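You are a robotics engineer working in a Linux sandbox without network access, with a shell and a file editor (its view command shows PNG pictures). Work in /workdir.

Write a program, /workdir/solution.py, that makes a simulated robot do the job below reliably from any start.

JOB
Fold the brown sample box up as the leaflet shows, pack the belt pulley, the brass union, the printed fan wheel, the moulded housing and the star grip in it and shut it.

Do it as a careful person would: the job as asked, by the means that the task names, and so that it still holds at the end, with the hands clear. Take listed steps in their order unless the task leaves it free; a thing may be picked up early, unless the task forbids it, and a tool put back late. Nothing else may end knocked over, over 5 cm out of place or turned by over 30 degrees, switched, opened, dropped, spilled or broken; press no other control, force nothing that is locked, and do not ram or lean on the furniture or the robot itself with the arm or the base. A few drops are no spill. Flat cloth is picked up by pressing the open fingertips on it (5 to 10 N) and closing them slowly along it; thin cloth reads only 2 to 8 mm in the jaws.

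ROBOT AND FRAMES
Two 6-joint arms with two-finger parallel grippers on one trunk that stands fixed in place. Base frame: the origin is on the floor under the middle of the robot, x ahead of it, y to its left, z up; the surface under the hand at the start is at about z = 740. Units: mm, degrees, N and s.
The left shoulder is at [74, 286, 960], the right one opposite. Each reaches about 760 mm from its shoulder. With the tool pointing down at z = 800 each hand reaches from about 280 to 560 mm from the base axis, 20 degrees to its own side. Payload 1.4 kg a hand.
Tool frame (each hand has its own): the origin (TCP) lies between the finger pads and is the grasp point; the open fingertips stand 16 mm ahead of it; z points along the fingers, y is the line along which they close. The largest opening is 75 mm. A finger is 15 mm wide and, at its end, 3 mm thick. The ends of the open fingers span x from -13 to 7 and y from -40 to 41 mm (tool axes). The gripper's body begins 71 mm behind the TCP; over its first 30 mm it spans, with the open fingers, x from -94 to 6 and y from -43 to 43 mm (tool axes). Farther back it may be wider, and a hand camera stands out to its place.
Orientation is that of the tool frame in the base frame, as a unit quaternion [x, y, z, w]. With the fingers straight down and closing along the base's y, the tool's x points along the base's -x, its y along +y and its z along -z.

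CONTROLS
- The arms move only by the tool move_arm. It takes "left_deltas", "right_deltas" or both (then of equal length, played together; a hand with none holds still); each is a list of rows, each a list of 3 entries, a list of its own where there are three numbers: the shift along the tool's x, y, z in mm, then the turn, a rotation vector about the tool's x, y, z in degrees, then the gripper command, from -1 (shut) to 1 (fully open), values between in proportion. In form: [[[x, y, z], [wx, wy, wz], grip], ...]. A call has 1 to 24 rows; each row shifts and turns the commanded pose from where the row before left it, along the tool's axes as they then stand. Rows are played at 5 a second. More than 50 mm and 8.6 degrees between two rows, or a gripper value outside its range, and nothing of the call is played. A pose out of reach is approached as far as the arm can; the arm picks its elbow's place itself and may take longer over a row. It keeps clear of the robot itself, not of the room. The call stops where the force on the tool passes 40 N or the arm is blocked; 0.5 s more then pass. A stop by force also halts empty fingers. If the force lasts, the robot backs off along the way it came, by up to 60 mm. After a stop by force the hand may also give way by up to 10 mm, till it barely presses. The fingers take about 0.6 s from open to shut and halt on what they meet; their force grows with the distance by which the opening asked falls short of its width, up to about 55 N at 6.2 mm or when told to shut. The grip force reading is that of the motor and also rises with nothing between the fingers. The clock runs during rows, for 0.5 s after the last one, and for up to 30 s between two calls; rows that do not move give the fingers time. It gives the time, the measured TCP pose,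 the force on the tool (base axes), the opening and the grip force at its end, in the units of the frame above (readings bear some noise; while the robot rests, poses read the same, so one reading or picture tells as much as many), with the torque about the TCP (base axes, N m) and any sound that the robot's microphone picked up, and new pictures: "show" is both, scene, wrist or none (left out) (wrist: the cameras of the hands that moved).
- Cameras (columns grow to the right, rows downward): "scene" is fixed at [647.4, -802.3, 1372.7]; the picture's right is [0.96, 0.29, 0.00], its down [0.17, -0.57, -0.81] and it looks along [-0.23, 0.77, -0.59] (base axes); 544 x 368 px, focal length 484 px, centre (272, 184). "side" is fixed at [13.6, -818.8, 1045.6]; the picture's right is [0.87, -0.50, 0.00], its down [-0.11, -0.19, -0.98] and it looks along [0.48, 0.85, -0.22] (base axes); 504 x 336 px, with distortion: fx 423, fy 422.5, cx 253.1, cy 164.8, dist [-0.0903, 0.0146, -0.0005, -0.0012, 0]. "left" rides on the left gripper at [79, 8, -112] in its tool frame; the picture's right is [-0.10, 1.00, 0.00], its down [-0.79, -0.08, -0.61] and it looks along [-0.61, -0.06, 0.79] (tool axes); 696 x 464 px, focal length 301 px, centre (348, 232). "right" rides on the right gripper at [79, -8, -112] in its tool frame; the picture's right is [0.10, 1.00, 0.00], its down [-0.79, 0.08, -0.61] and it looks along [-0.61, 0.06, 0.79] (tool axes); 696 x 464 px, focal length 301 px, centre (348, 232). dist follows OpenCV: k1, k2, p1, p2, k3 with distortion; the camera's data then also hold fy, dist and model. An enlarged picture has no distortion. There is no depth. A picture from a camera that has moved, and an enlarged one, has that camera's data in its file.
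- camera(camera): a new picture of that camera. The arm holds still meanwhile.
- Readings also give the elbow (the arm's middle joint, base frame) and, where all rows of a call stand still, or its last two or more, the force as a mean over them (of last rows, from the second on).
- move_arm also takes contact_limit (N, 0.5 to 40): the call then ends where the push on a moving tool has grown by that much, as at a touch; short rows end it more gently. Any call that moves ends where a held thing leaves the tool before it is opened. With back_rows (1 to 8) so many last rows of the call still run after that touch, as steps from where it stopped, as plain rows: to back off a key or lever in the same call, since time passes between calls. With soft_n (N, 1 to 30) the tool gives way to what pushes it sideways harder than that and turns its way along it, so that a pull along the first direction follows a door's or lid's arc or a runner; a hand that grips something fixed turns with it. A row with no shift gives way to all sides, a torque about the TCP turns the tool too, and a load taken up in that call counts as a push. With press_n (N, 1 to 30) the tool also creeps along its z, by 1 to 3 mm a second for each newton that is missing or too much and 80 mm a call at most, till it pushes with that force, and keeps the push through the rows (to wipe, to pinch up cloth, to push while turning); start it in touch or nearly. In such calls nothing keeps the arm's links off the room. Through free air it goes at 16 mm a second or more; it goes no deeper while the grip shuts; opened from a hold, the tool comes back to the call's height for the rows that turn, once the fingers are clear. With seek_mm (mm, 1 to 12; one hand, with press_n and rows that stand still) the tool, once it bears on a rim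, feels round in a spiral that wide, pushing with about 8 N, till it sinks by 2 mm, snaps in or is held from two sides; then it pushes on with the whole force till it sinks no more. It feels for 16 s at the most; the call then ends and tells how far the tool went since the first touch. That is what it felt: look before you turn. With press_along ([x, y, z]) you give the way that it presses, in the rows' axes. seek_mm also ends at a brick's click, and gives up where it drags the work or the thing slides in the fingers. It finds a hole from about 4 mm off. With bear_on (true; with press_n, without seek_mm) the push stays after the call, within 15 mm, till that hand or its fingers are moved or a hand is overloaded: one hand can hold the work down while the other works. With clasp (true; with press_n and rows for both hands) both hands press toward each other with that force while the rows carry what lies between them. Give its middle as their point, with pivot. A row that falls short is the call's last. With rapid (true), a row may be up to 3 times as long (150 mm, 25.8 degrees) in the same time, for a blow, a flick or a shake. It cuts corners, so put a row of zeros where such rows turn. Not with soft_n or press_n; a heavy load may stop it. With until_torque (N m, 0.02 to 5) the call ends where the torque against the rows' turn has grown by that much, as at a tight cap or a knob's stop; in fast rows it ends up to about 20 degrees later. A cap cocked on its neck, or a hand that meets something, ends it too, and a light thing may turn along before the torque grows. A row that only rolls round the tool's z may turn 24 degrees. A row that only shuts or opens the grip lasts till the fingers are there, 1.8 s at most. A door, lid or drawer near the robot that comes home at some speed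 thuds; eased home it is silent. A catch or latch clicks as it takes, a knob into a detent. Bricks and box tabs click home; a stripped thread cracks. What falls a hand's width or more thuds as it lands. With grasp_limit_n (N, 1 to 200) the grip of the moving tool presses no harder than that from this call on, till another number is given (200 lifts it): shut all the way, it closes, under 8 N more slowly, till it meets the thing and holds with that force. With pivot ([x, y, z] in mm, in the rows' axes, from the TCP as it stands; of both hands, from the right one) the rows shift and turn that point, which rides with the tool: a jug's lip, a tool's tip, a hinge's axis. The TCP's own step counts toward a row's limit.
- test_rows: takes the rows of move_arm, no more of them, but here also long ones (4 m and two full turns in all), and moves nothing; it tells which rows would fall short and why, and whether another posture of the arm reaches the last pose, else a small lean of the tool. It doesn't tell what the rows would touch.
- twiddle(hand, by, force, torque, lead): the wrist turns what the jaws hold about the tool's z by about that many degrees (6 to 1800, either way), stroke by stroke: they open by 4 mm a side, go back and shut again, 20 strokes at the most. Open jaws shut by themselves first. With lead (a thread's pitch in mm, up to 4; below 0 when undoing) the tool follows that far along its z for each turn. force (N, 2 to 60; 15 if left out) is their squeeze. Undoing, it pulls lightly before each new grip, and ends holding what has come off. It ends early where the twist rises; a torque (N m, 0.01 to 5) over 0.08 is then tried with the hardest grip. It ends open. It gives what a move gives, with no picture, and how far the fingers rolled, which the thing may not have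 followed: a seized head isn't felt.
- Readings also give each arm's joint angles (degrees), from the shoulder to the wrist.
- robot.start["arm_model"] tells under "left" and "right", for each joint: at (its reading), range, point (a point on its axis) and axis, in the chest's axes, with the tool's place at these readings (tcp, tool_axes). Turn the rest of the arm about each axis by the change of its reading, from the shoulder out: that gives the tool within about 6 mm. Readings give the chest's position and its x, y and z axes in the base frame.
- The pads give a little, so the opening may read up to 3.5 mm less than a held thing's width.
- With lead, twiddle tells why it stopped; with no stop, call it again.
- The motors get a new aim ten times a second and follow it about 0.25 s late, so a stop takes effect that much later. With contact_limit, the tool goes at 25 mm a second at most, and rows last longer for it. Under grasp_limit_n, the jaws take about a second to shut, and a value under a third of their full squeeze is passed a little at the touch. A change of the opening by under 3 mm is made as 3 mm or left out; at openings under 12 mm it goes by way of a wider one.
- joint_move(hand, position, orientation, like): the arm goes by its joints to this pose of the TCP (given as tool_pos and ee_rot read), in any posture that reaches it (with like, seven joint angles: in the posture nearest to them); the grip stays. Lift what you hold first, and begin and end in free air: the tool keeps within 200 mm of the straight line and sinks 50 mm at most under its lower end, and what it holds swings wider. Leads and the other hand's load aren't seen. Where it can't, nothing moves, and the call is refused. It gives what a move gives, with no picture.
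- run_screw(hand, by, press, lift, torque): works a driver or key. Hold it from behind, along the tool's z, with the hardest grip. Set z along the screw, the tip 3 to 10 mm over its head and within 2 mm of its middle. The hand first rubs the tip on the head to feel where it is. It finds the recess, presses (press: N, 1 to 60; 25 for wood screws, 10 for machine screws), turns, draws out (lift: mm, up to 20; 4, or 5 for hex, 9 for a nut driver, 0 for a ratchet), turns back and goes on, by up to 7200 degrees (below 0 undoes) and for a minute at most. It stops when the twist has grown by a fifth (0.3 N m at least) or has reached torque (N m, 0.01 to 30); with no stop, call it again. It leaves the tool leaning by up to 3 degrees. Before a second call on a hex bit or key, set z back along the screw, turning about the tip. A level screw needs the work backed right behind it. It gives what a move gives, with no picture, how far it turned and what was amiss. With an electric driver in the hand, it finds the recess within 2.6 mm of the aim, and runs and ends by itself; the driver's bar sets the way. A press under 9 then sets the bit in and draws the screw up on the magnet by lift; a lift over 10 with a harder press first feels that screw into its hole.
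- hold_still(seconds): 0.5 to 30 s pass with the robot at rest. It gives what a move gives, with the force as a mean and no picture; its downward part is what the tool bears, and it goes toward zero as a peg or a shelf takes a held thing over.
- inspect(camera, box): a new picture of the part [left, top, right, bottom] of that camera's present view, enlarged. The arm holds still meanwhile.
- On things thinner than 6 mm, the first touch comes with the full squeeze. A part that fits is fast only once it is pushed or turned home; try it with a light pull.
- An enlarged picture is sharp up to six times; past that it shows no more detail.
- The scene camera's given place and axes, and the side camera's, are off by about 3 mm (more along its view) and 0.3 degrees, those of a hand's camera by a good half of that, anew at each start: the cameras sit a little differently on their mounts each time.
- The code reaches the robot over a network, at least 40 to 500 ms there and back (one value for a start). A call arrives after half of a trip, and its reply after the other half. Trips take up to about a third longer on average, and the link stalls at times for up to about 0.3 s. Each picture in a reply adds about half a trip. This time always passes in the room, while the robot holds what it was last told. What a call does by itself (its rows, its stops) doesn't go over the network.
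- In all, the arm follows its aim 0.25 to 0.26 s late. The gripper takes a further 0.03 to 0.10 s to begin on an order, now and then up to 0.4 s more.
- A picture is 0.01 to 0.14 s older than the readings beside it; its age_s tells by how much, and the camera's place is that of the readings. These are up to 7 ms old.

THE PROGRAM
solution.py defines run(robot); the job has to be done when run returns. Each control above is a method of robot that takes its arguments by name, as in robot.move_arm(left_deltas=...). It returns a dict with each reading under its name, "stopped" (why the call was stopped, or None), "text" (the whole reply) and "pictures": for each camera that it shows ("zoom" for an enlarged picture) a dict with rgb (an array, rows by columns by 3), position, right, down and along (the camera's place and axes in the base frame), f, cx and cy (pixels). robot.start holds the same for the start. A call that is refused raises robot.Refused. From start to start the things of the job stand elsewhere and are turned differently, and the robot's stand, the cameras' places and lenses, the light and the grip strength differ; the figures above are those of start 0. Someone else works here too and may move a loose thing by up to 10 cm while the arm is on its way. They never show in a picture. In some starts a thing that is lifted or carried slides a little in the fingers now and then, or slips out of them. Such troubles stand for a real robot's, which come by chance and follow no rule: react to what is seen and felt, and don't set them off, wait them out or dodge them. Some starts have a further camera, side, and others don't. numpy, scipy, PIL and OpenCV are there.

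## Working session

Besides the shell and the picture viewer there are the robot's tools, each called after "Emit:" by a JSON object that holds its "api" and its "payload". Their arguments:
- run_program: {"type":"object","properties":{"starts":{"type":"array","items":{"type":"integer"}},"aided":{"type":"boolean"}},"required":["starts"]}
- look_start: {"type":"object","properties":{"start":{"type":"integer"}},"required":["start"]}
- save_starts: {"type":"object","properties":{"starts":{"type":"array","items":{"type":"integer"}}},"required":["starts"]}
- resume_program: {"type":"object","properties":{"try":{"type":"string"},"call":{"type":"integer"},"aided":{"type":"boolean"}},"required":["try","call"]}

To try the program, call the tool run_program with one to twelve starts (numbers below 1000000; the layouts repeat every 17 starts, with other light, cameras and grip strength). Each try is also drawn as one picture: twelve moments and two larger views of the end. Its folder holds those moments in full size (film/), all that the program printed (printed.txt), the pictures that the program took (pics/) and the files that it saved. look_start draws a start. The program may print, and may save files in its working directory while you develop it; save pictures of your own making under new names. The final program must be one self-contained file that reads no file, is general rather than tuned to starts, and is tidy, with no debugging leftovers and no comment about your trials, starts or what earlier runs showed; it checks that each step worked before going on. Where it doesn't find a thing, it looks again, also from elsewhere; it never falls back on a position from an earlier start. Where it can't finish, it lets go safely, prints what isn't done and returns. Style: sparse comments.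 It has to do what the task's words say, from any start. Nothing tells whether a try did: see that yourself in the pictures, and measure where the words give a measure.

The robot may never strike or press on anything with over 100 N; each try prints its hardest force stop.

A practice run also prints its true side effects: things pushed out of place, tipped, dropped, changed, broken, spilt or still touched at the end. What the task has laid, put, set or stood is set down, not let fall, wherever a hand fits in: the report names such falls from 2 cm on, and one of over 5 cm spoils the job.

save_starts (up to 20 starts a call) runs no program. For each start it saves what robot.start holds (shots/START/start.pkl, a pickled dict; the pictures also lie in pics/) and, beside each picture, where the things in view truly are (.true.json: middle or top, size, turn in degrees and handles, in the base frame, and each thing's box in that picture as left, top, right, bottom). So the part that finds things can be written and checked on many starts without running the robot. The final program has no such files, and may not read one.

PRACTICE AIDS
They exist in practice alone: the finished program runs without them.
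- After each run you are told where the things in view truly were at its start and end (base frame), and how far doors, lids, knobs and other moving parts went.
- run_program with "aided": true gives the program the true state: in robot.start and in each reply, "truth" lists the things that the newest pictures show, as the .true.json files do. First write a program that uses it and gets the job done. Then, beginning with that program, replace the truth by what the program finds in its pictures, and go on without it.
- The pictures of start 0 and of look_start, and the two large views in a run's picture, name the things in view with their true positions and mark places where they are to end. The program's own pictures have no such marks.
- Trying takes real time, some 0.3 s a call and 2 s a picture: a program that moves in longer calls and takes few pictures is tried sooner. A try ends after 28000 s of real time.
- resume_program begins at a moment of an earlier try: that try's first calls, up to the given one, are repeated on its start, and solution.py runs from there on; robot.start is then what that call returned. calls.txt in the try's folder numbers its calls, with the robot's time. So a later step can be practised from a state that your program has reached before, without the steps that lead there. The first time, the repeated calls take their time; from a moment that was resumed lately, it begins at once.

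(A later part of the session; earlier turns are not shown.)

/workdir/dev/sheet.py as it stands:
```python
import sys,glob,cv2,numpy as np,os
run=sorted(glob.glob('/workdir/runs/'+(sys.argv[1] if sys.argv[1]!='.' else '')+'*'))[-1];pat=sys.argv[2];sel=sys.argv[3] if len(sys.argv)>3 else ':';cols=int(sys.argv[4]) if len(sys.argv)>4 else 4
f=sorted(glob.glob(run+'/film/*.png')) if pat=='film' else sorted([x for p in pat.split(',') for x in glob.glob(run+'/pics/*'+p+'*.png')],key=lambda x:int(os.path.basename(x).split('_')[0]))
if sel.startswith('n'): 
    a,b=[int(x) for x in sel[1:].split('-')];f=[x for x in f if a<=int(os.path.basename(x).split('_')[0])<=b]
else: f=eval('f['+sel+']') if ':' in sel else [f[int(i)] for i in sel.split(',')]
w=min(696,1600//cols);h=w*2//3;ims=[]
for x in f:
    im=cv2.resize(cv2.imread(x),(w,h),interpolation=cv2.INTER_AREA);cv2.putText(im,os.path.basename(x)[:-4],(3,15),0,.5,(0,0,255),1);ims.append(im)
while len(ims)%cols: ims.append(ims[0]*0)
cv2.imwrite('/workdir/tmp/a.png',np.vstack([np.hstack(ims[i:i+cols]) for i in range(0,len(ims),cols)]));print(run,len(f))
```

Emit:
{"api": "resume_program", "payload": {"try": "041_start13", "call": 170, "aided": true}}

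```text
start 13: the program ran to its end; ended at 493 s after 20 calls; force stops 0; side effects: return box lid is still touched; picture: runs/043_start13/film.png
truly, at the start (base frame, mm): brown sample box middle [404.0, -59.0, 741.0], turned -89.0 degrees; belt pulley middle [320.0, 217.0, 748.0], turned -58.0 degrees; brown sample box inside top [406.0, -59.0, 743.0], turned -89.0 degrees; brass union middle [452.0, 261.0, 749.0], turned -21.0 degrees; printed fan wheel middle [285.0, -249.0, 749.0], turned -98.0 degrees; moulded housing middle [430.0, -262.0, 748.0], turned 105.0 degrees; star grip middle [356.0, -331.0, 749.0], turned -88.0 degrees; brown sample box right front ear middle [313.0, -175.0, 741.0], turned to -0.0 degrees (shut 90.0, open 0.0); brown sample box right side middle [407.0, -173.0, 741.0], turned to 0.0 degrees (shut 90.0, open 0.0); brown sample box left front ear middle [307.0, 53.0, 741.0], turned to -0.0 degrees (shut 90.0, open 0.0); brown sample box front wall middle [312.0, -61.0, 741.0], turned to -0.0 degrees (shut 90.0, open 0.0); brown sample box wall top middle [286.0, -62.0, 741.0], turned to -0.0 degrees (shut 90.0, open 0.0); brown sample box inner wall middle [261.0, -62.0, 741.0], turned to 0.0 degrees (shut 90.0, open 0.0); brown sample box right back ear middle [498.0, -170.0, 741.0], turned to 0.0 degrees (shut 90.0, open 0.0); brown sample box left side middle [401.0, 55.0, 741.0], turned to 0.0 degrees (shut 90.0, open 0.0); brown sample box back wall middle [496.0, -56.0, 741.0], turned to -0.0 degrees (shut 90.0, open 0.0)
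truly, at the end (base frame, mm): brown sample box middle [342.0, 16.0, 741.0], turned -85.0 degrees; belt pulley middle [320.0, 217.0, 748.0], turned -58.0 degrees; brown sample box inside top [344.0, 16.0, 743.0], turned -85.0 degrees; brass union middle [452.0, 261.0, 749.0], turned -21.0 degrees; printed fan wheel middle [285.0, -249.0, 749.0], turned -98.0 degrees; moulded housing middle [430.0, -262.0, 748.0], turned 105.0 degrees; star grip middle [356.0, -331.0, 749.0], turned -88.0 degrees; brown sample box left lid wing middle [347.0, 100.0, 812.0], turned to 103.4 degrees (shut 90.0, open 0.0); brown sample box lid flap middle [296.0, 12.0, 861.0], turned to 33.0 degrees (shut 90.0, open 0.0); brown sample box left side middle [334.0, 107.0, 764.0], turned to 91.5 degrees (shut 90.0, open 0.0); brown sample box wall top middle [276.0, 11.0, 787.0], turned to 84.1 degrees (shut 90.0, open 0.0); brown sample box lid middle [366.0, 18.0, 823.0], turned to 63.2 degrees (shut 90.0, open 0.0); brown sample box inner wall middle [280.0, 11.0, 765.0], turned to 95.0 degrees (shut 90.0, open 0.0); brown sample box front wall middle [273.0, 10.0, 764.0], turned to 89.4 degrees (shut 90.0, open 0.0); brown sample box left back ear middle [402.0, 87.0, 763.0], turned to 89.9 degrees (shut 90.0, open 0.0); brown sample box right front ear middle [281.0, -52.0, 764.0], turned to 89.6 degrees (shut 90.0, open 0.0)
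truly, parts that move: brown sample box right front ear turns from 90 (shut) to 0 (open) degrees: -0 at the start, -0 to 89.6 on the way, 89.6 at the end; brown sample box right side turns from 90 (shut) to 0 (open) degrees: 0 at the start, 0 to 89.9 on the way, 89.9 at the end; brown sample box left front ear turns from 90 (shut) to 0 (open) degrees: -0 at the start, -0 to -0 on the way, -0 at the end; brown sample box front wall turns from 90 (shut) to 0 (open) degrees: -0 at the start, -0 to 89.4 on the way, 89.4 at the end; brown sample box wall top turns from 90 (shut) to 0 (open) degrees: -0 at the start, -0 to 84.1 on the way, 84.1 at the end; brown sample box inner wall turns from 90 (shut) to 0 (open) degrees: 0 at the start, 0 to 95 on the way, 95 at the end; brown sample box right back ear turns from 90 (shut) to 0 (open) degrees: 0 at the start, 0 to 90.1 on the way, 90.1 at the end; brown sample box left side turns from 90 (shut) to 0 (open) degrees: 0 at the start, 0 to 91.7 on the way, 91.5 at the end
```

```bash
cd /workdir && dev/lg | grep -v "CLASH 1[4-6].*box"; python3 dev/sheet.py . zoom -8: 4
```

```text
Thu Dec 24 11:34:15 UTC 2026
== runs/043_start13
# shut 170 448
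  look 171 right [113  10] [0.1 0.5 0. ]
173 astride | -32 88 49 | F 3 0 -16 w 0 | dB 5 -5 -0 0 | 36.2 1.5 53.0 (96.2) 96.1
174 upright | -32 88 49 | F 3 -1 -17 w 0 | dB 5 -5 -0 0 | (36.2) 22.5 53.0 96.2 96.1
176 l64 | -32 87 49 | F -1 -0 -15 w 0 | dB 5 -5 -1 0 | (36.2) 64.7 52.6 96.2 (96.1)
178 t70 | -25 52 92 | F -2 -4 -2 w 50 | dB 5 -5 -1 0 | 85.8 76.9 54.1 96.2 (96.1)
  track -7 -6 -3 96.2 (96.1)
  track -20 -6 -17 96.5 (96.1)
181 t104 | 8 50 105 | F -2 -2 0 w 39 | dB 5 -5 -0 0 | 83.8 69.7 53.3 96.5 (96.1)
183 l78 | 6 53 92 | F 0 0 -2 w 39 | dB 5 -5 -0 0 | 86.6 75.0 53.2 96.5 (96.1)
186 l80 | -61 47 59 | F 0 1 -2 w 74 | dB 1 -4 1 0 | (86.6) 83.8 46.5 103.4 (96.1)
188 down | -60 48 55 | F 1 4 -15 w 74 | dB 1 -4 1 0 | (86.6) 88.2 13.7 103.4 (96.1)
190 free | -54 53 109 | F -0 -0 4 w 74 | dB -2 5 4 0 | (86.6) 63.2 33.0 103.4 (96.1)
/workdir/runs/043_start13 8
```

View /workdir/tmp/a.png

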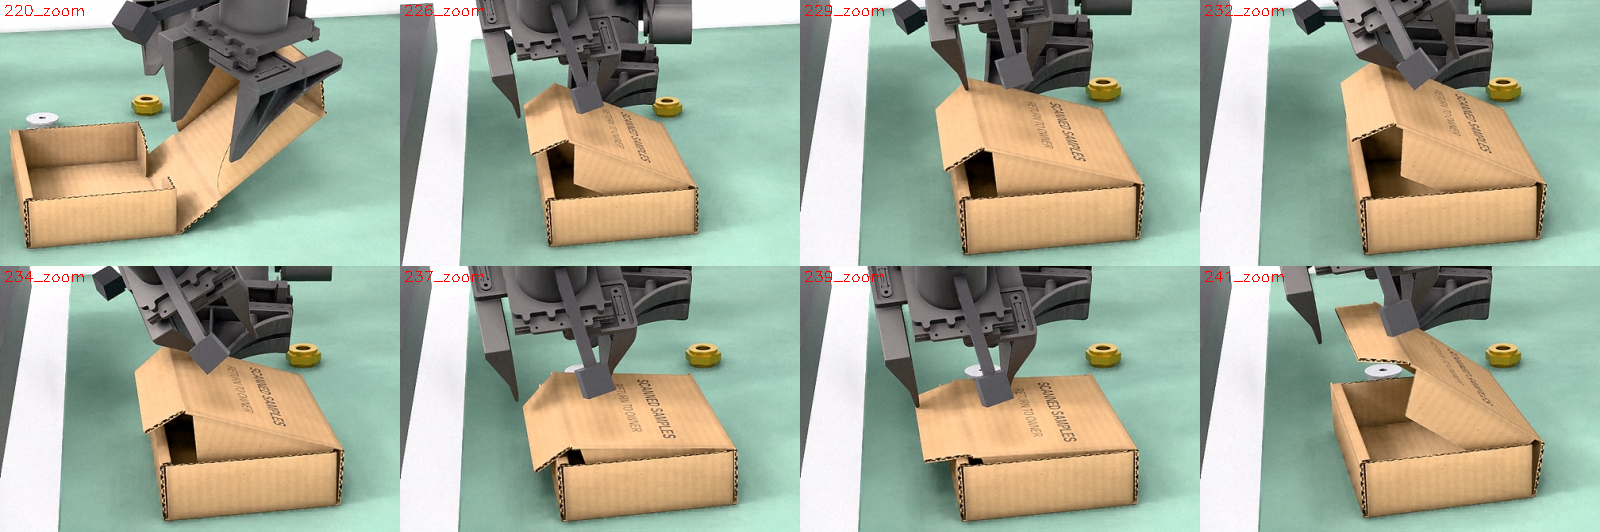

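```bash
cd /workdir && wc -l src/*.py dev/*.py && cat src/f_job.py
```

```text
  162 src/a_geom.py
   72 src/b_model.py
  226 src/c_see.py
  113 src/d_move.py
  506 src/f_job.py
   94 dev/base.py
   21 dev/e1.py
   21 dev/e2.py
   32 dev/e3.py
   52 dev/e4.py
   46 dev/e5.py
   43 dev/e6.py
   25 dev/fake.py
   17 dev/p1.py
   21 dev/p2.py
   12 dev/p3.py
   30 dev/quick.py
   19 dev/r1.py
   49 dev/rig.py
   11 dev/sheet.py
   14 dev/t1.py
   12 dev/trace.py
   62 dev/x.py
   82 dev/y.py
 1742 total


# ---------------------------------------------------------------- the job

def touching(R, F, r, s, length, half=200, apart=0, y=0):
    """The pose, and the tool point, at which the finger at y touches the outside of the flap F with its tip at (r, s)."""
    points = finger_points(2 * abs(y))
    points = points[points[:, 1] * y >= 0]
    M = pose(R, at(F, [r, s, 0]) - R @ (TIP + Y * y))
    P = at(inv(F) @ M, points)
    i = np.argmax(np.where((P[:, 0] < length) & (abs(P[:, 1]) < half), P[:, 2], -np.inf))
    return pose(None, -F[:3, 2] * (P[i, 2] + HALF_CARD + apart)) @ M, points[i]


def facing(z, x):
    return hand((0, 0, 0), z, x)[:3, :3]


def inward(k, dip):
    """Fingers pointing from that hand's side toward the middle, the camera toward the robot."""
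    return facing(lean(-90 * SIGN[k], dip), -X)


def tip_at(R, p, width=0, push=(0, 0, 0), pt=TIP, **more):
    return Way(pose(R, p - R @ pt), width, push, pt, **more)


def legs(*steps):
    return {k: [step[k] for step in steps] for k in steps[0]}


class Job:
    def __init__(self, robot):
        self.robot = robot
        self.world = World(740)
        self.world.place(robot.B)  #D
        self.hands = Hands(robot, self.world)
        self.middle = 0
        self.parts = {n: A(t['centre'], float) for n, t in robot.things.items() if 'box' not in n and 'centre' in t}  #D

    def go(self, plan, frame=None, **options):
        B = self.world.box() if frame is None else frame
        plan = {k: [w.seen_from(B) for w in (ways if isinstance(ways, list) else [ways])] for k, ways in plan.items()}
        audit(self, plan)  #D
        if not self.hands.move(plan, **options):
            raise Failed('the arm was stopped')
        if options.get('look'):
            for k in plan:
                self.look(k)

    def track(self, *steps):
        """Goes step by step, making up for what the soft arms have given way."""
        lead = dict.fromkeys(steps[0], np.zeros(3))
        for step in steps:
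            self.go({k: way.shifted(lead[k]) for k, way in step.items()}, rest=1)
            for k, way in step.items():
                lag = at(way.M, way.pt) - at(self.here(k).M, way.pt)
                lead[k] = np.clip(lead[k] + .8 * lag, -20, 20)
            print('  track', *[I(v) for v in lead.values()], *self.robot.a('left wing', 'right wing'))  #D

    def travel(self, plan, ceiling=75, frame=None, **options):
        """Takes the hands over the box, and round each other, to these ways."""
        B = self.world.box() if frame is None else frame
        starts = {k: self.hands.where(k) for k in SIGN}
        ends = {k: plan[k].seen_from(B) if k in plan else Way(starts[k]) for k in SIGN}

        def between(k, t, out):
            q = ik(k, starts[k])[0] * (1 - t) + ik(k, ends[k].M)[0] * t
            p = at(starts[k], TIP) * (1 - t) + at(ends[k].M, TIP) * t
            if k in plan:
                p = A([p[0], p[1] + SIGN[k] * out * sin(180 * t), max(p[2], B[2, 3] + ceiling)])
            way = tip_at(fk(k, q)[:3, :3], p, ends[k].width if t else None, speed=40)
            home = unit([60 - p[0], 300 * SIGN[k] - p[1], 0])
            return way.shifted(home * max(0, 6 - 1.1 * ik(k, way.M)[1]))
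        for out in range(0, 151, 30):
            gaps = [gap(*(between(k, t, out).M for k in SIGN)) for t in np.linspace(0, 1, 13)]
            if min(gaps[1:-1]) > min(35, gaps[0], gaps[-1]) - 1:
                break
        self.go({k: [between(k, t, out) for t in (0, .25, .5, .75, 1)] + [ends[k]] for k in plan}, np.eye(4), **options)

    def look(self, k):
        view = self.hands.view(k)
        before = spy_look(self, view)  #D
        if self.hands.reply[k + '_width'] > 74:
            self.world.fit_mount(view)
        good = self.world.update(view)
        spy_looked(self, view, before, good)  #D
        return good

    def here(self, k):
        return Way(inv(self.world.box()) @ self.hands.where(k))

    def flap(self, name, angle):
        return flap_frame(name, {**self.world.angles(), name: angle})

    def survey(self, stations):
        frame = pose(None, self.world.box()[:3, 3])
        for p, z, x in stations:
            self.go({k: Way(hand(A(p) * [1, s, 1], z * [1, s, 1], A(x) * [1, s, 1]), 75, swing=True, speed=40)
                     for k, s in SIGN.items()}, frame, look=True)

    def calibrate(self):
        self.survey([([-60, 150, 170], lean(-20, 85), [-1, .3, 0]), ([-20, 150, 110], lean(-80, 60), [0, 1, 0]),
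                     ([-30, 130, 130], lean(0, 70), [0, 1, 0]), ([0, 110, 90], lean(-60, 70), [0, -1, 0])])

    def straighten(self):
        B = self.world.box()
        ys = A([p[1] for p in self.parts.values()])
        left, right = ys[ys > B[1, 3]].min(), ys[ys < B[1, 3]].max()
        middle = (left + right) / 2
        goal = pose(None, (380, np.clip(0, min(right + 210, middle), max(left - 210, middle)), B[2, 3]))
        self.middle = goal[1, 3]
        u = np.clip(370 - B[0, 3], -50, 50)
        spots = {k: A([u, 110 * s, 2.8]) for k, s in SIGN.items()}

        def ways(frame, up=0, press=0, drag=0, **more):
            slide = {k: unit(at(goal, p) - at(B, p) + 1e-6) for k, p in spots.items()}
            return {k: tip_at(inward(k, 65), at(frame, p) + Z * up, 0, slide[k] * drag - Z * press, **more) for k, p in spots.items()}
        self.go(legs(ways(B, 35, swing=True), ways(B, speed=10), ways(B, 0, 6, speed=10)), np.eye(4))
        self.go(legs(*[ways(blend(B, goal, t, np.zeros(3)), 0, 6, 1.8, speed=10) for t in (.02, .25, .5, .75, 1)],
                     ways(goal, 0, 6), ways(goal, speed=10), ways(goal, 40)), np.eye(4))
        self.world.place(goal)
        self.world.loosen(15, 5)
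        self.survey([([0, 130, 110], lean(-75, 70), [-1, 0, 0]), ([-30, 150, 90], lean(-60, 80), [-.3, 1, 0])])
        rep(self, 'straight')  #D

    def hold(self, k, u, v, push=(0, 0, -15), dip=52, R=None):
        """Ways that put a fingertip on flat card and press it to the table."""
        R, p = inward(k, dip) if R is None else R, A([u, v, 4.4])
        return [tip_at(R, p + Z * 55), tip_at(R, p, speed=10), tip_at(R, p, push=push, speed=10)]

    def let_up(self, k, rise=45):
        way = self.here(k)
        return [way.but(speed=8), way.shifted(Z * 12, speed=5), way.shifted(Z * rise)]

    def tip_by_edge(self, k):
        """Lifts the blank by the friction of one pad on its edge, till the far side wall keeps a bend."""
        o, s = OTHER[k], SIGN[k]
        R = inward(k, 83)
        pad = A([0, 35 * np.sign(R[1, 1] * s), 16])
        crease = A([30, -s * 91.3, HALF_CARD])

        def edge(angle, out=0, up=0, press=0, down=0, **more):
            T = rot(X, s * angle)
            lift = (.2 + 1.3 * min(angle / 12, 1)) * (press > 0) - down
            return tip_at(R, crease + T @ [0, s * (228.2 + out), up - HALF_CARD], 70, T @ [0, -s * press, lift], pad, **more)
        hold = self.hold(o, 30, -s * 116, (0, 2 * s, -15))
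        self.travel({o: hold[0], k: edge(0, 8, 30)}, look=True)
        self.go({o: hold[1:], k: [edge(0, 5, 6, speed=10), edge(0, 5, down=2, speed=5)]})
        self.go({k: edge(0, press=5.5, down=2, speed=6)}, rest=1)
        rep(self, 'in', k, pad)  #D
        self.go({k: [edge(0, press=5.5, speed=4), edge(3, press=5.5, speed=4), edge(12, press=5.5, speed=8), edge(22, press=5.5, speed=8), edge(32, press=5.5, speed=8)]})
        rep(self, 'top', k, pad, [f'{o} side', f'{o} wing'], zoom=([0, 0, 50], 330))  #D
        self.go({k: [edge(22, press=4, speed=10), edge(13, press=4, down=1.3, speed=10), edge(12, speed=8), edge(12, 12, speed=8)]})
        self.go({o: self.let_up(o), k: edge(12, 20, 20)})
        self.world.loosen(4, 2)
        self.world.expect(f'{o} side', 12, 5)
        self.world.expect(f'{o} wing', 8, 5)
        rep(self, 'set', names=[f'{o} side', f'{o} wing'])  #D

    def sweep_side(self, k, top=150):
        o, s, name = OTHER[k], SIGN[k], f'{k} side'

        def under(angle, gap=0, force=4, **more):
            dip = np.interp(angle, [15, 90, 150], [55, 78, 88])
            F = self.flap(name, angle)
            M, pt = touching(inward(k, dip), F, np.interp(angle, [15, 60], [41, 36]), 0, 45.6, apart=gap)
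            slant = max(0, dip - 4 - angle)
            push = rot(X, s * slant) @ F[:3, 2] * force / cos(slant)
            return Way(pose(None, Z * max(0, 2 - at(M, TIP)[2])) @ M, 0, push, pt, **more)
        hold = self.hold(o, 0, -s * 15, (0, s * 1.5, -16))
        self.travel({o: hold[0], k: tip_at(inward(k, 55), [0, s * 150, 40])}, look=True)
        start = self.world.angle(name)
        self.go({o: hold[1:], k: [tip_at(inward(k, 55), [0, s * 144, 10], speed=10), tip_at(inward(k, 55), [0, s * 144, 2], push=-Z, speed=6)]})
        self.go({k: under(start, force=0, speed=5).but(push=-Z)}, rest=1)
        rep(self, 'under', k, names=[name], zoom=([0, s * 130, 10], 90))  #D
        self.go({k: [under(a, speed=6) for a in np.linspace(start + 4, 60, 5)]})
        rep(self, 'a60', k, names=[name])  #D
        self.go({k: [under(a, force=3.5, speed=8) for a in np.linspace(75, top, 7)]}, rest=2)
< truncated lines 240-323 >
... angle)
            return Way(hand(at(F, [14 + out, 0, 0]) + X * 18, -F[:3, 0], -X), width, push, **more)
        lean_out = self.world.angle('right side')
        hold = [side(lean_out, 30, 60), side(lean_out, 30, speed=12), side(lean_out), side(lean_out), side(lean_out, push=[-1, 0, -12])]
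        self.travel({o: hold[0], k: rear(-85, 110, width=75)}, look=True)
        start = self.world.angle('front')
        self.go({o: hold[1:], k: [hook(start, 0, 7).shifted(Z * 30)]})
        rep(self, 'held', o, names=['front', 'right side', 'right front ear'])  #D
        self.go({k: hook(start, 0, 7, speed=12)})
        self.go({k: [hook(start, 1.5, speed=5)] + [hook(a, 1.9, speed=8) for a in np.linspace(start + 8, 82, 6)]})
        rep(self, 'hooked', k, names=['front', 'top'])  #D
        self.go({k: [hook(60, speed=15), hook(40, speed=15), hook(40, 0, 5).shifted(Z * 25), edge(40, 0, 8).shifted(Z * 25)]}, rest=1)
        rep(self, 'let go', k, names=['front', 'top'])  #D
        self.go({k: [edge(40, 0, 8, speed=12), edge(40, 1, speed=5)] + [edge(a, speed=8) for a in np.linspace(50, 90, 5)]})
        self.go({o: side(90, push=[-1, 0, -12], speed=8)})
        names = ['front', 'top', 'inner', 'left front ear', 'left side', 'right front ear', 'right side']  #D
        rep(self, 'up', k, names=names)  #D
        for b in (30, 60, 90):
            self.go({k: [over(b - 15), over(b)]})
            rep(self, f'b{b}', k, names=names, zoom=([-60, 0, 40], 220))  #D
        self.go({k: [rear(-38, 38, [.5, -7], 40, speed=5), rear(-39, 28, [0, -6], 34, speed=5)]})
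        rep(self, 'z28', k, names=names, zoom=([-60, 0, 40], 220))  #D
        self.go({k: rear(-41, 14, [0, -4], 30, speed=5)})
        rep(self, 'z14', k, names=names, zoom=([-60, 0, 40], 220))  #D
        self.go({k: [rear(-71 + w, 14, [0, -2], w, speed=3) for w in (20, 10)] + [tip_at(R, A([-65.6, 50, 14]))]}, rest=2)
        rep(self, 'shut', k, names=names, zoom=([-60, 0, 40], 220))  #D
        self.go({k: [tip_at(R, A([-65.6, 50, z]), 40) for z in (14, 14, 14, 70)]})
        self.go({o: [side(90), side(90, 30), side(90, 30), side(90, 30, 60)]})
        for name, angle in (('front', 89.6), ('top', 78), ('inner', 101)):
            self.world.expect(name, angle, 1)
        for name in ('left side', 'right side', 'left front ear', 'right front ear'):
            self.world.expect(name, 89.3, .7)
        self.world.loosen(6, 4)

    def overlook(self, *hands, u=0):
        self.world.loosen(4, 2)
        self.travel({k: tip_at(facing(lean(-90 * SIGN[k], 78), [-1, .6 * SIGN[k], 0]), [u + 25, 105 * SIGN[k], 100], 75)
                     for k in hands or SIGN}, look=True)

    def seat_tabs(self):
        self.overlook()
        k, R = 'left', inward('left', 72)
        for v in (5, 45, -25):
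            spot = A([-65.5, v, 51])
            self.travel({k: tip_at(R, spot + Z * 12), 'right': tip_at(inward('right', 75), [20, -150, 100], 75)})
            self.go({k: [tip_at(R, spot, push=-Z * f, speed=6) for f in (0, 8, 20)]}, rest=2)
            rep(self, 'seat', k, names=['front', 'top', 'inner'])  #D
            self.go({k: [tip_at(R, spot, speed=8), tip_at(R, spot + Z * 12, speed=6), tip_at(R, spot + Z * 30)]})
            if self.hands.clicks >= 2:
                break
        self.world.expect('top', 85, 2)
        self.world.expect('inner', 94, 2)

    def clasp(self, k, width=0, out=0, push=(0, 0, 0), **more):
        """A grip on the double front wall, the hand leaning out to its side."""
        R = facing(lean(-90 * SIGN[k], 48), Y * SIGN[k])
        return tip_at(R, A([-65.6, 54 * SIGN[k], 28 + out]), width, push, **more)

    def take_hold(self, k, others={}):
        self.travel({k: self.clasp(k, 40, 42), **others})
        self.go({k: [self.clasp(k, 40, speed=15), self.clasp(k), self.clasp(k), self.clasp(k, push=(0, 0, -10))]})

    def let_go(self, k):
        self.go({k: [self.clasp(k), self.clasp(k, 36), self.clasp(k, 36), self.clasp(k, 36, 45)]})

    def squeeze_ear(self, k):
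        """Folds a back ear flat against its side wall, so that it springs back to square."""
        s, name = SIGN[k], f'{k} back ear'

        def jaws(u, inner, outer=99, z=24, drag=0, **more):
            return tip_at(inward(k, 90), [u + 5, s * (inner + outer) / 2, z], outer - inner, (-drag, 0, 0), **more)
        self.travel({k: jaws(98, 55, z=65)})
        self.go({k: [jaws(98, 55, speed=15), jaws(66, 55, drag=.5, speed=8), jaws(42, 56, 96, drag=1, speed=8),
                     jaws(32, 66, 93, drag=1, speed=5), jaws(30, 82.7, 92.7, drag=.5)]}, rest=2)
        rep(self, 'ear flat', k, names=[name], zoom=([50, s * 70, 20], 160))  #D
        self.go({k: [jaws(32, 66, 95), jaws(45, 55, speed=10), jaws(76, 55, speed=10), jaws(76, 55, z=70)]})
        self.world.expect(name, 90, 2)
        rep(self, 'ear rest', k, names=[name])  #D

    def sides(self):
        """The hand that is nearer to the box, and the other one."""
        return ('left', 'right') if self.middle > 5 else ('right', 'left')

    def square_ears(self):
        k, o = self.sides()

        def beside(k):
            return {k: tip_at(inward(k, 80), [30, 125 * SIGN[k], 95], 75)}
        self.take_hold(k, beside(o))
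        B = self.world.box()
        goal = pose(None, (340, *B[1:3, 3]))
        self.go({k: [self.clasp(k), self.clasp(k, speed=12).moved(inv(B) @ goal)]}, rest=1)
        self.world.place(goal)
        self.overlook(o, u=20)
        self.go({k: self.clasp(k, push=(0, 0, -10))})
        self.squeeze_ear(o)
        self.let_go(k)
        self.take_hold(o, beside(k))
        self.overlook(k, u=20)
        self.squeeze_ear(k)

    def raise_back(self):
        k, o = self.sides()
        s = SIGN[k]
        self.overlook(k, u=60)
        R = facing(lean(-55 * s, 38), lean(-145 * s, 0))

        def behind(back, lid=0, force=0, gap=0, tilt=0, r=22, **more):
            F = about(Y, -tilt, [-70, 0, 0]) @ flap_frame(f'{k} wing', {**self.world.angles(), 'back': back, 'lid': lid, f'{k} wing': 0})
            M, pt = touching(R, F, r, 0, 38.4, apart=gap)
            return Way(M, 0, F[:3, 2] * force, pt, **more)
        under = behind(0, gap=15, tilt=20)
        self.travel({k: under.shifted([-10, 45 * s, 30])})
        self.go({o: self.clasp(o, speed=6).moved(about(Y, -20, [-70, 0, 0]))})
        self.go({k: [under.shifted([-10, 45 * s, 5], speed=12), under.but(speed=12)]})
        rep(self, 'under', k, names=['back', 'lid'], zoom=([120, 0, 40], 300))  #D
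        self.go({o: [self.clasp(o, speed=6), self.clasp(o, push=(1, 0, -10))], k: behind(38, force=1.3, speed=8)})
        self.go({k: [behind(a, 7, 1.4, speed=12) for a in (55, 70, 82, 90)] + [behind(90, 24, 2.4, speed=8)]}, rest=1)
        rep(self, 'back up', k, names=['back', 'lid', 'right back ear', 'left back ear'], zoom=([80, 0, 80], 300))  #D
        self.go({k: [behind(75, 8, speed=15), behind(42, 2, speed=15), behind(42, 2, gap=10), behind(42, 2, gap=10).shifted([0, 45 * s, 20])]})
        self.world.expect('back', 42, 4)
        self.world.expect('lid', 2, 2)
        rep(self, 'rest', k, names=['back', 'lid', 'right wing'], zoom=([120, 0, 90], 220))  #D

    def fold_tuck(self):
        k, o = self.sides()
        self.overlook(k, u=90)

        def grip(angle, width=0, r=18, lift=0, **more):
            F = self.flap('tuck', angle)
            return Way(hand(at(F, [r, 0, lift]) + Y * 50 * SIGN[k], -F[:3, 0] * cos(52) - Y * sin(52) * SIGN[k], -Y * SIGN[k]), width, **more)
        self.travel({k: grip(40, 60, 55, -17)}, ceiling=150)
        self.go({k: [grip(40, 60, 18, -17, speed=12), grip(40, 30, 18, -9), grip(40)]}, rest=2)
        rep(self, 'pinched', k, names=['tuck', 'back', 'lid'], zoom=([120, 0, 90], 260))  #D
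        self.go({k: [grip(a, speed=20) for a in (60, 80, 105)]}, rest=1)
        rep(self, 'turned', k, names=['tuck', 'back', 'lid'], zoom=([120, 0, 90], 260))  #D
        self.go({k: [grip(80, speed=20), grip(55, speed=20), grip(55, 30), grip(55, 30), grip(55, 30, 55)]})
        self.world.expect('tuck', 55, 4)
        self.world.expect('back', self.world.angle('back'), 3)
        self.let_go(o)

    def fold_wings(self):
        """Bends both wings up, rocks the lid on to the table and lays them flat, so that they spring back to square."""
        self.overlook(u=90)
        raised = folded(self.world.angles())['lid']

        def spoke(k, angle):
            return A([0, SIGN[k] * cos(angle), sin(angle)])

        def tool(k, angle):
            return facing(X * sin(10) - spoke(k, angle) * cos(10), -X)

        def grip(k, angle, width=0, r=18, lift=0, **more):
            p = A([188, 86 * SIGN[k], HALF_CARD]) + r * spoke(k, angle) + lift * spoke(k, angle + 90)
            return tip_at(tool(k, angle), p, width, **more)

        def push(k, angle, force, dip=72, width=22, **more):
            normal = spoke(k, angle + 90)
            p = A([188, 86 * SIGN[k], HALF_CARD]) + 29 * spoke(k, angle) - HALF_CARD * normal
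            return tip_at(tool(k, dip), p, width, normal * force, A([0, width / 2 * SIGN[k], 16]), **more)

        def both(down, way, *args, **more):
            D = blend(raised, np.eye(4), down, CREASES['back'][1])
            return {k: way(k, *args, **more).seen_from(D) for k in SIGN}
        names = ['left wing', 'right wing', 'back', 'lid', 'tuck']  #D
        self.travel(both(0, grip, 40, 60, 58, -17), ceiling=110)
        self.go(legs(both(0, grip, 40, 60, 18, -17, speed=12), both(0, grip, 40, 30, 18, -9), both(0, grip, 40)), rest=2)
        rep(self, 'pinched', 'left', names=names, zoom=([120, 0, 60], 260))  #D
        self.go(legs(*[both(t, grip, 40 + 40 * t, speed=15) for t in (.25, .5, .75, 1)]), rest=1)
        rep(self, 'rocked', 'left', names=names, zoom=([120, 0, 60], 260))  #D
        for k, hold in (('left', grip('right', 80, speed=8)), ('right', push('left', 174, 0))):
            s = SIGN[k]
            self.go({OTHER[k]: hold.but(push=(0, 2.5 * s, -16)), k: push(k, 66, 2, 68, 14, speed=4)})
            self.track(*[{k: push(k, a, 5.8, speed=5)} for a in (80, 100, 120, 140)])
            self.go({k: [push(k, 158, 5.8, speed=5), push(k, 174, 12, speed=5)], OTHER[k]: hold.but(push=(0, s, -12))}, rest=2)
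            rep(self, 'flat', k, names=names, zoom=([120, 0, 60], 260))  #D
        self.go(legs(*[both(1, push, a, f, speed=8) for a, f in ((160, 3), (130, 1.5), (105, .5), (90, 0))], both(1, grip, 80, 22, 22, 4), both(1, grip, 80, 0, 22)), rest=2)
        self.go(legs(*[both(t, grip, 80, 0, 22, speed=15) for t in (.66, .33, 0)]), rest=1)
        rep(self, 'rocked back', 'left', names=names, zoom=([120, 0, 60], 260))  #D
        self.go(legs(*[both(0, push, a, f, speed=5) for a, f in ((80, 0), (80, 0), (97, .6), (97, .6), (75, 0))], both(0, grip, 80, 24, 62, 2)))
        for k in SIGN:
            self.world.expect(f'{k} wing', 91, 4)
        self.overlook(u=70)
        rep(self, 'rest', names=names, zoom=([120, 0, 60], 260))  #D

    def shut(self):
        """One hand holds the tray; the other, astride the lid, swings it over and guides the tuck in."""
        k, o = self.sides()
        s = SIGN[k]
        self.overlook(u=70)

        def frame(name, back, lid, tuck=53):
            return flap_frame(name, {**self.world.angles(), 'back': back, 'lid': lid, 'tuck': tuck})

        def astride(back, lid, force=0, gap=0, **more):
            azimuth, dip, roll, r, v = (np.interp(back + lid, [40, 100, 112, 150], values) for values in (
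                [68, 90, 90, 90], [28, 52, 52, 52], [40, 0, 0, -12], [100, 94, 94, 97], [58, 58, 58, -52]))
            z = lean(-s * azimuth, dip)
            R = facing(z, s * np.cross(lean(0, roll), z))
            F = frame('lid', back, lid)
            M, pt = touching(R, F, r, v * np.sign(F[1, 1]) * s, 127.5, 87.5, gap, 37.5 * np.sign(R[0, 1]))
            return Way(M, 75, F[:3, 2] * force, pt, **more)

        def tucking(lid, tuck, r, force, down=1, **more):
            rear = at(frame('lid', 87, lid), [97, 0, -4])
            front = at(frame('tuck', 87, lid, tuck), [r, 0, -3])
            z = -Y * s * cos(52) - np.cross(unit(rear - front), Y) * sin(52)
            R, width = facing(z, Y * s), np.linalg.norm(rear - front)
            return tip_at(R, front - Y * s * 52, width, X * force - Z * down, TIP - Y * width / 2 * np.sign(R[0, 1]), **more)

        def hold(push=(0, 0, 0), up=0):
            return tip_at(facing(lean(100 * s, 28), -X), A([-30, -s * (87 + up / 2), 47 + up]), 0, push, speed=8)
        start = astride(self.world.angle('back'), self.world.angle('lid'), gap=10)
        names = ['back', 'lid', 'tuck', 'left wing', 'right wing']  #D
        self.travel({k: start.shifted([-15, 45 * s, 15]), o: hold(up=20)}, ceiling=130)
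        self.go({k: start.but(speed=12), o: [hold(), hold((1.5, 0, -14))]})
        rep(self, 'astride', o, names=names)  #D
        self.go({k: [astride(a, 5, 1.3, speed=12) for a in (50, 65, 80, 90)] + [astride(90, 22, 2.2, speed=10)]})
        rep(self, 'upright', o, names=names)  #D
        self.go({k: [astride(90, a, 1.7, speed=10) for a in (35, 48, 60, 64)], o: hold((.5, .7 * s, -14))})
        rep(self, 'l64', o, names=names, zoom=([0, 0, 70], 260))  #D
        self.go({k: [tucking(64, 53, 25, 0, 1.5, speed=4), tucking(65, 70, 25, 2, 1.5, speed=4)], o: hold((-1, 0, -16))})
        rep(self, 't70', k, names=names, zoom=([-20, 0, 60], 220))  #D
        self.track({k: tucking(66, 88, 24, 4.5, speed=4)}, {k: tucking(68, 104, 23, 6.5, speed=4)})
        rep(self, 't104', k, names=names, zoom=([-20, 0, 60], 220))  #D
        self.go({k: tucking(78, 100, 20, 6.5, speed=4)}, rest=1)
        rep(self, 'l78', k, names=names, zoom=([-20, 0, 60], 220))  #D
        self.go({k: astride(88, 80, 3.5, speed=5)})
        self.go({o: [hold(), hold(up=30)]})
        rep(self, 'l80', k, names=names, zoom=([-20, 0, 60], 220))  #D
        self.go({k: astride(88, 90, 10, speed=5)}, rest=2)
        rep(self, 'down', k, names=names, zoom=([-20, 0, 60], 220))  #D
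        self.go({k: [astride(88, 90, speed=6), astride(88, 90, gap=10, speed=5), astride(88, 90, gap=60)]})
        rep(self, 'free', k, names=names, zoom=([-20, 0, 60], 220))  #D

    def steps(self):
        return [('calibrate', self.calibrate), ('straighten', self.straighten),
                ('tip left', lambda: self.tip_by_edge('right')), ('left side', lambda: self.sweep_side('left')),
                ('tip right', lambda: self.tip_by_wall('left', 'right side', self.hold('right', 20, -116))),
                ('right side', lambda: self.sweep_side('right')),
                ('left ears', lambda: self.fold_ears('left')), ('right ears', lambda: self.fold_ears('right')),
                ('tip front', self.tip_front), ('front', self.roll_front), ('tabs', self.seat_tabs),
                ('back ears', self.square_ears), ('back', self.raise_back), ('tuck', self.fold_tuck), ('wings', self.fold_wings),
                ('shut', self.shut)]
```

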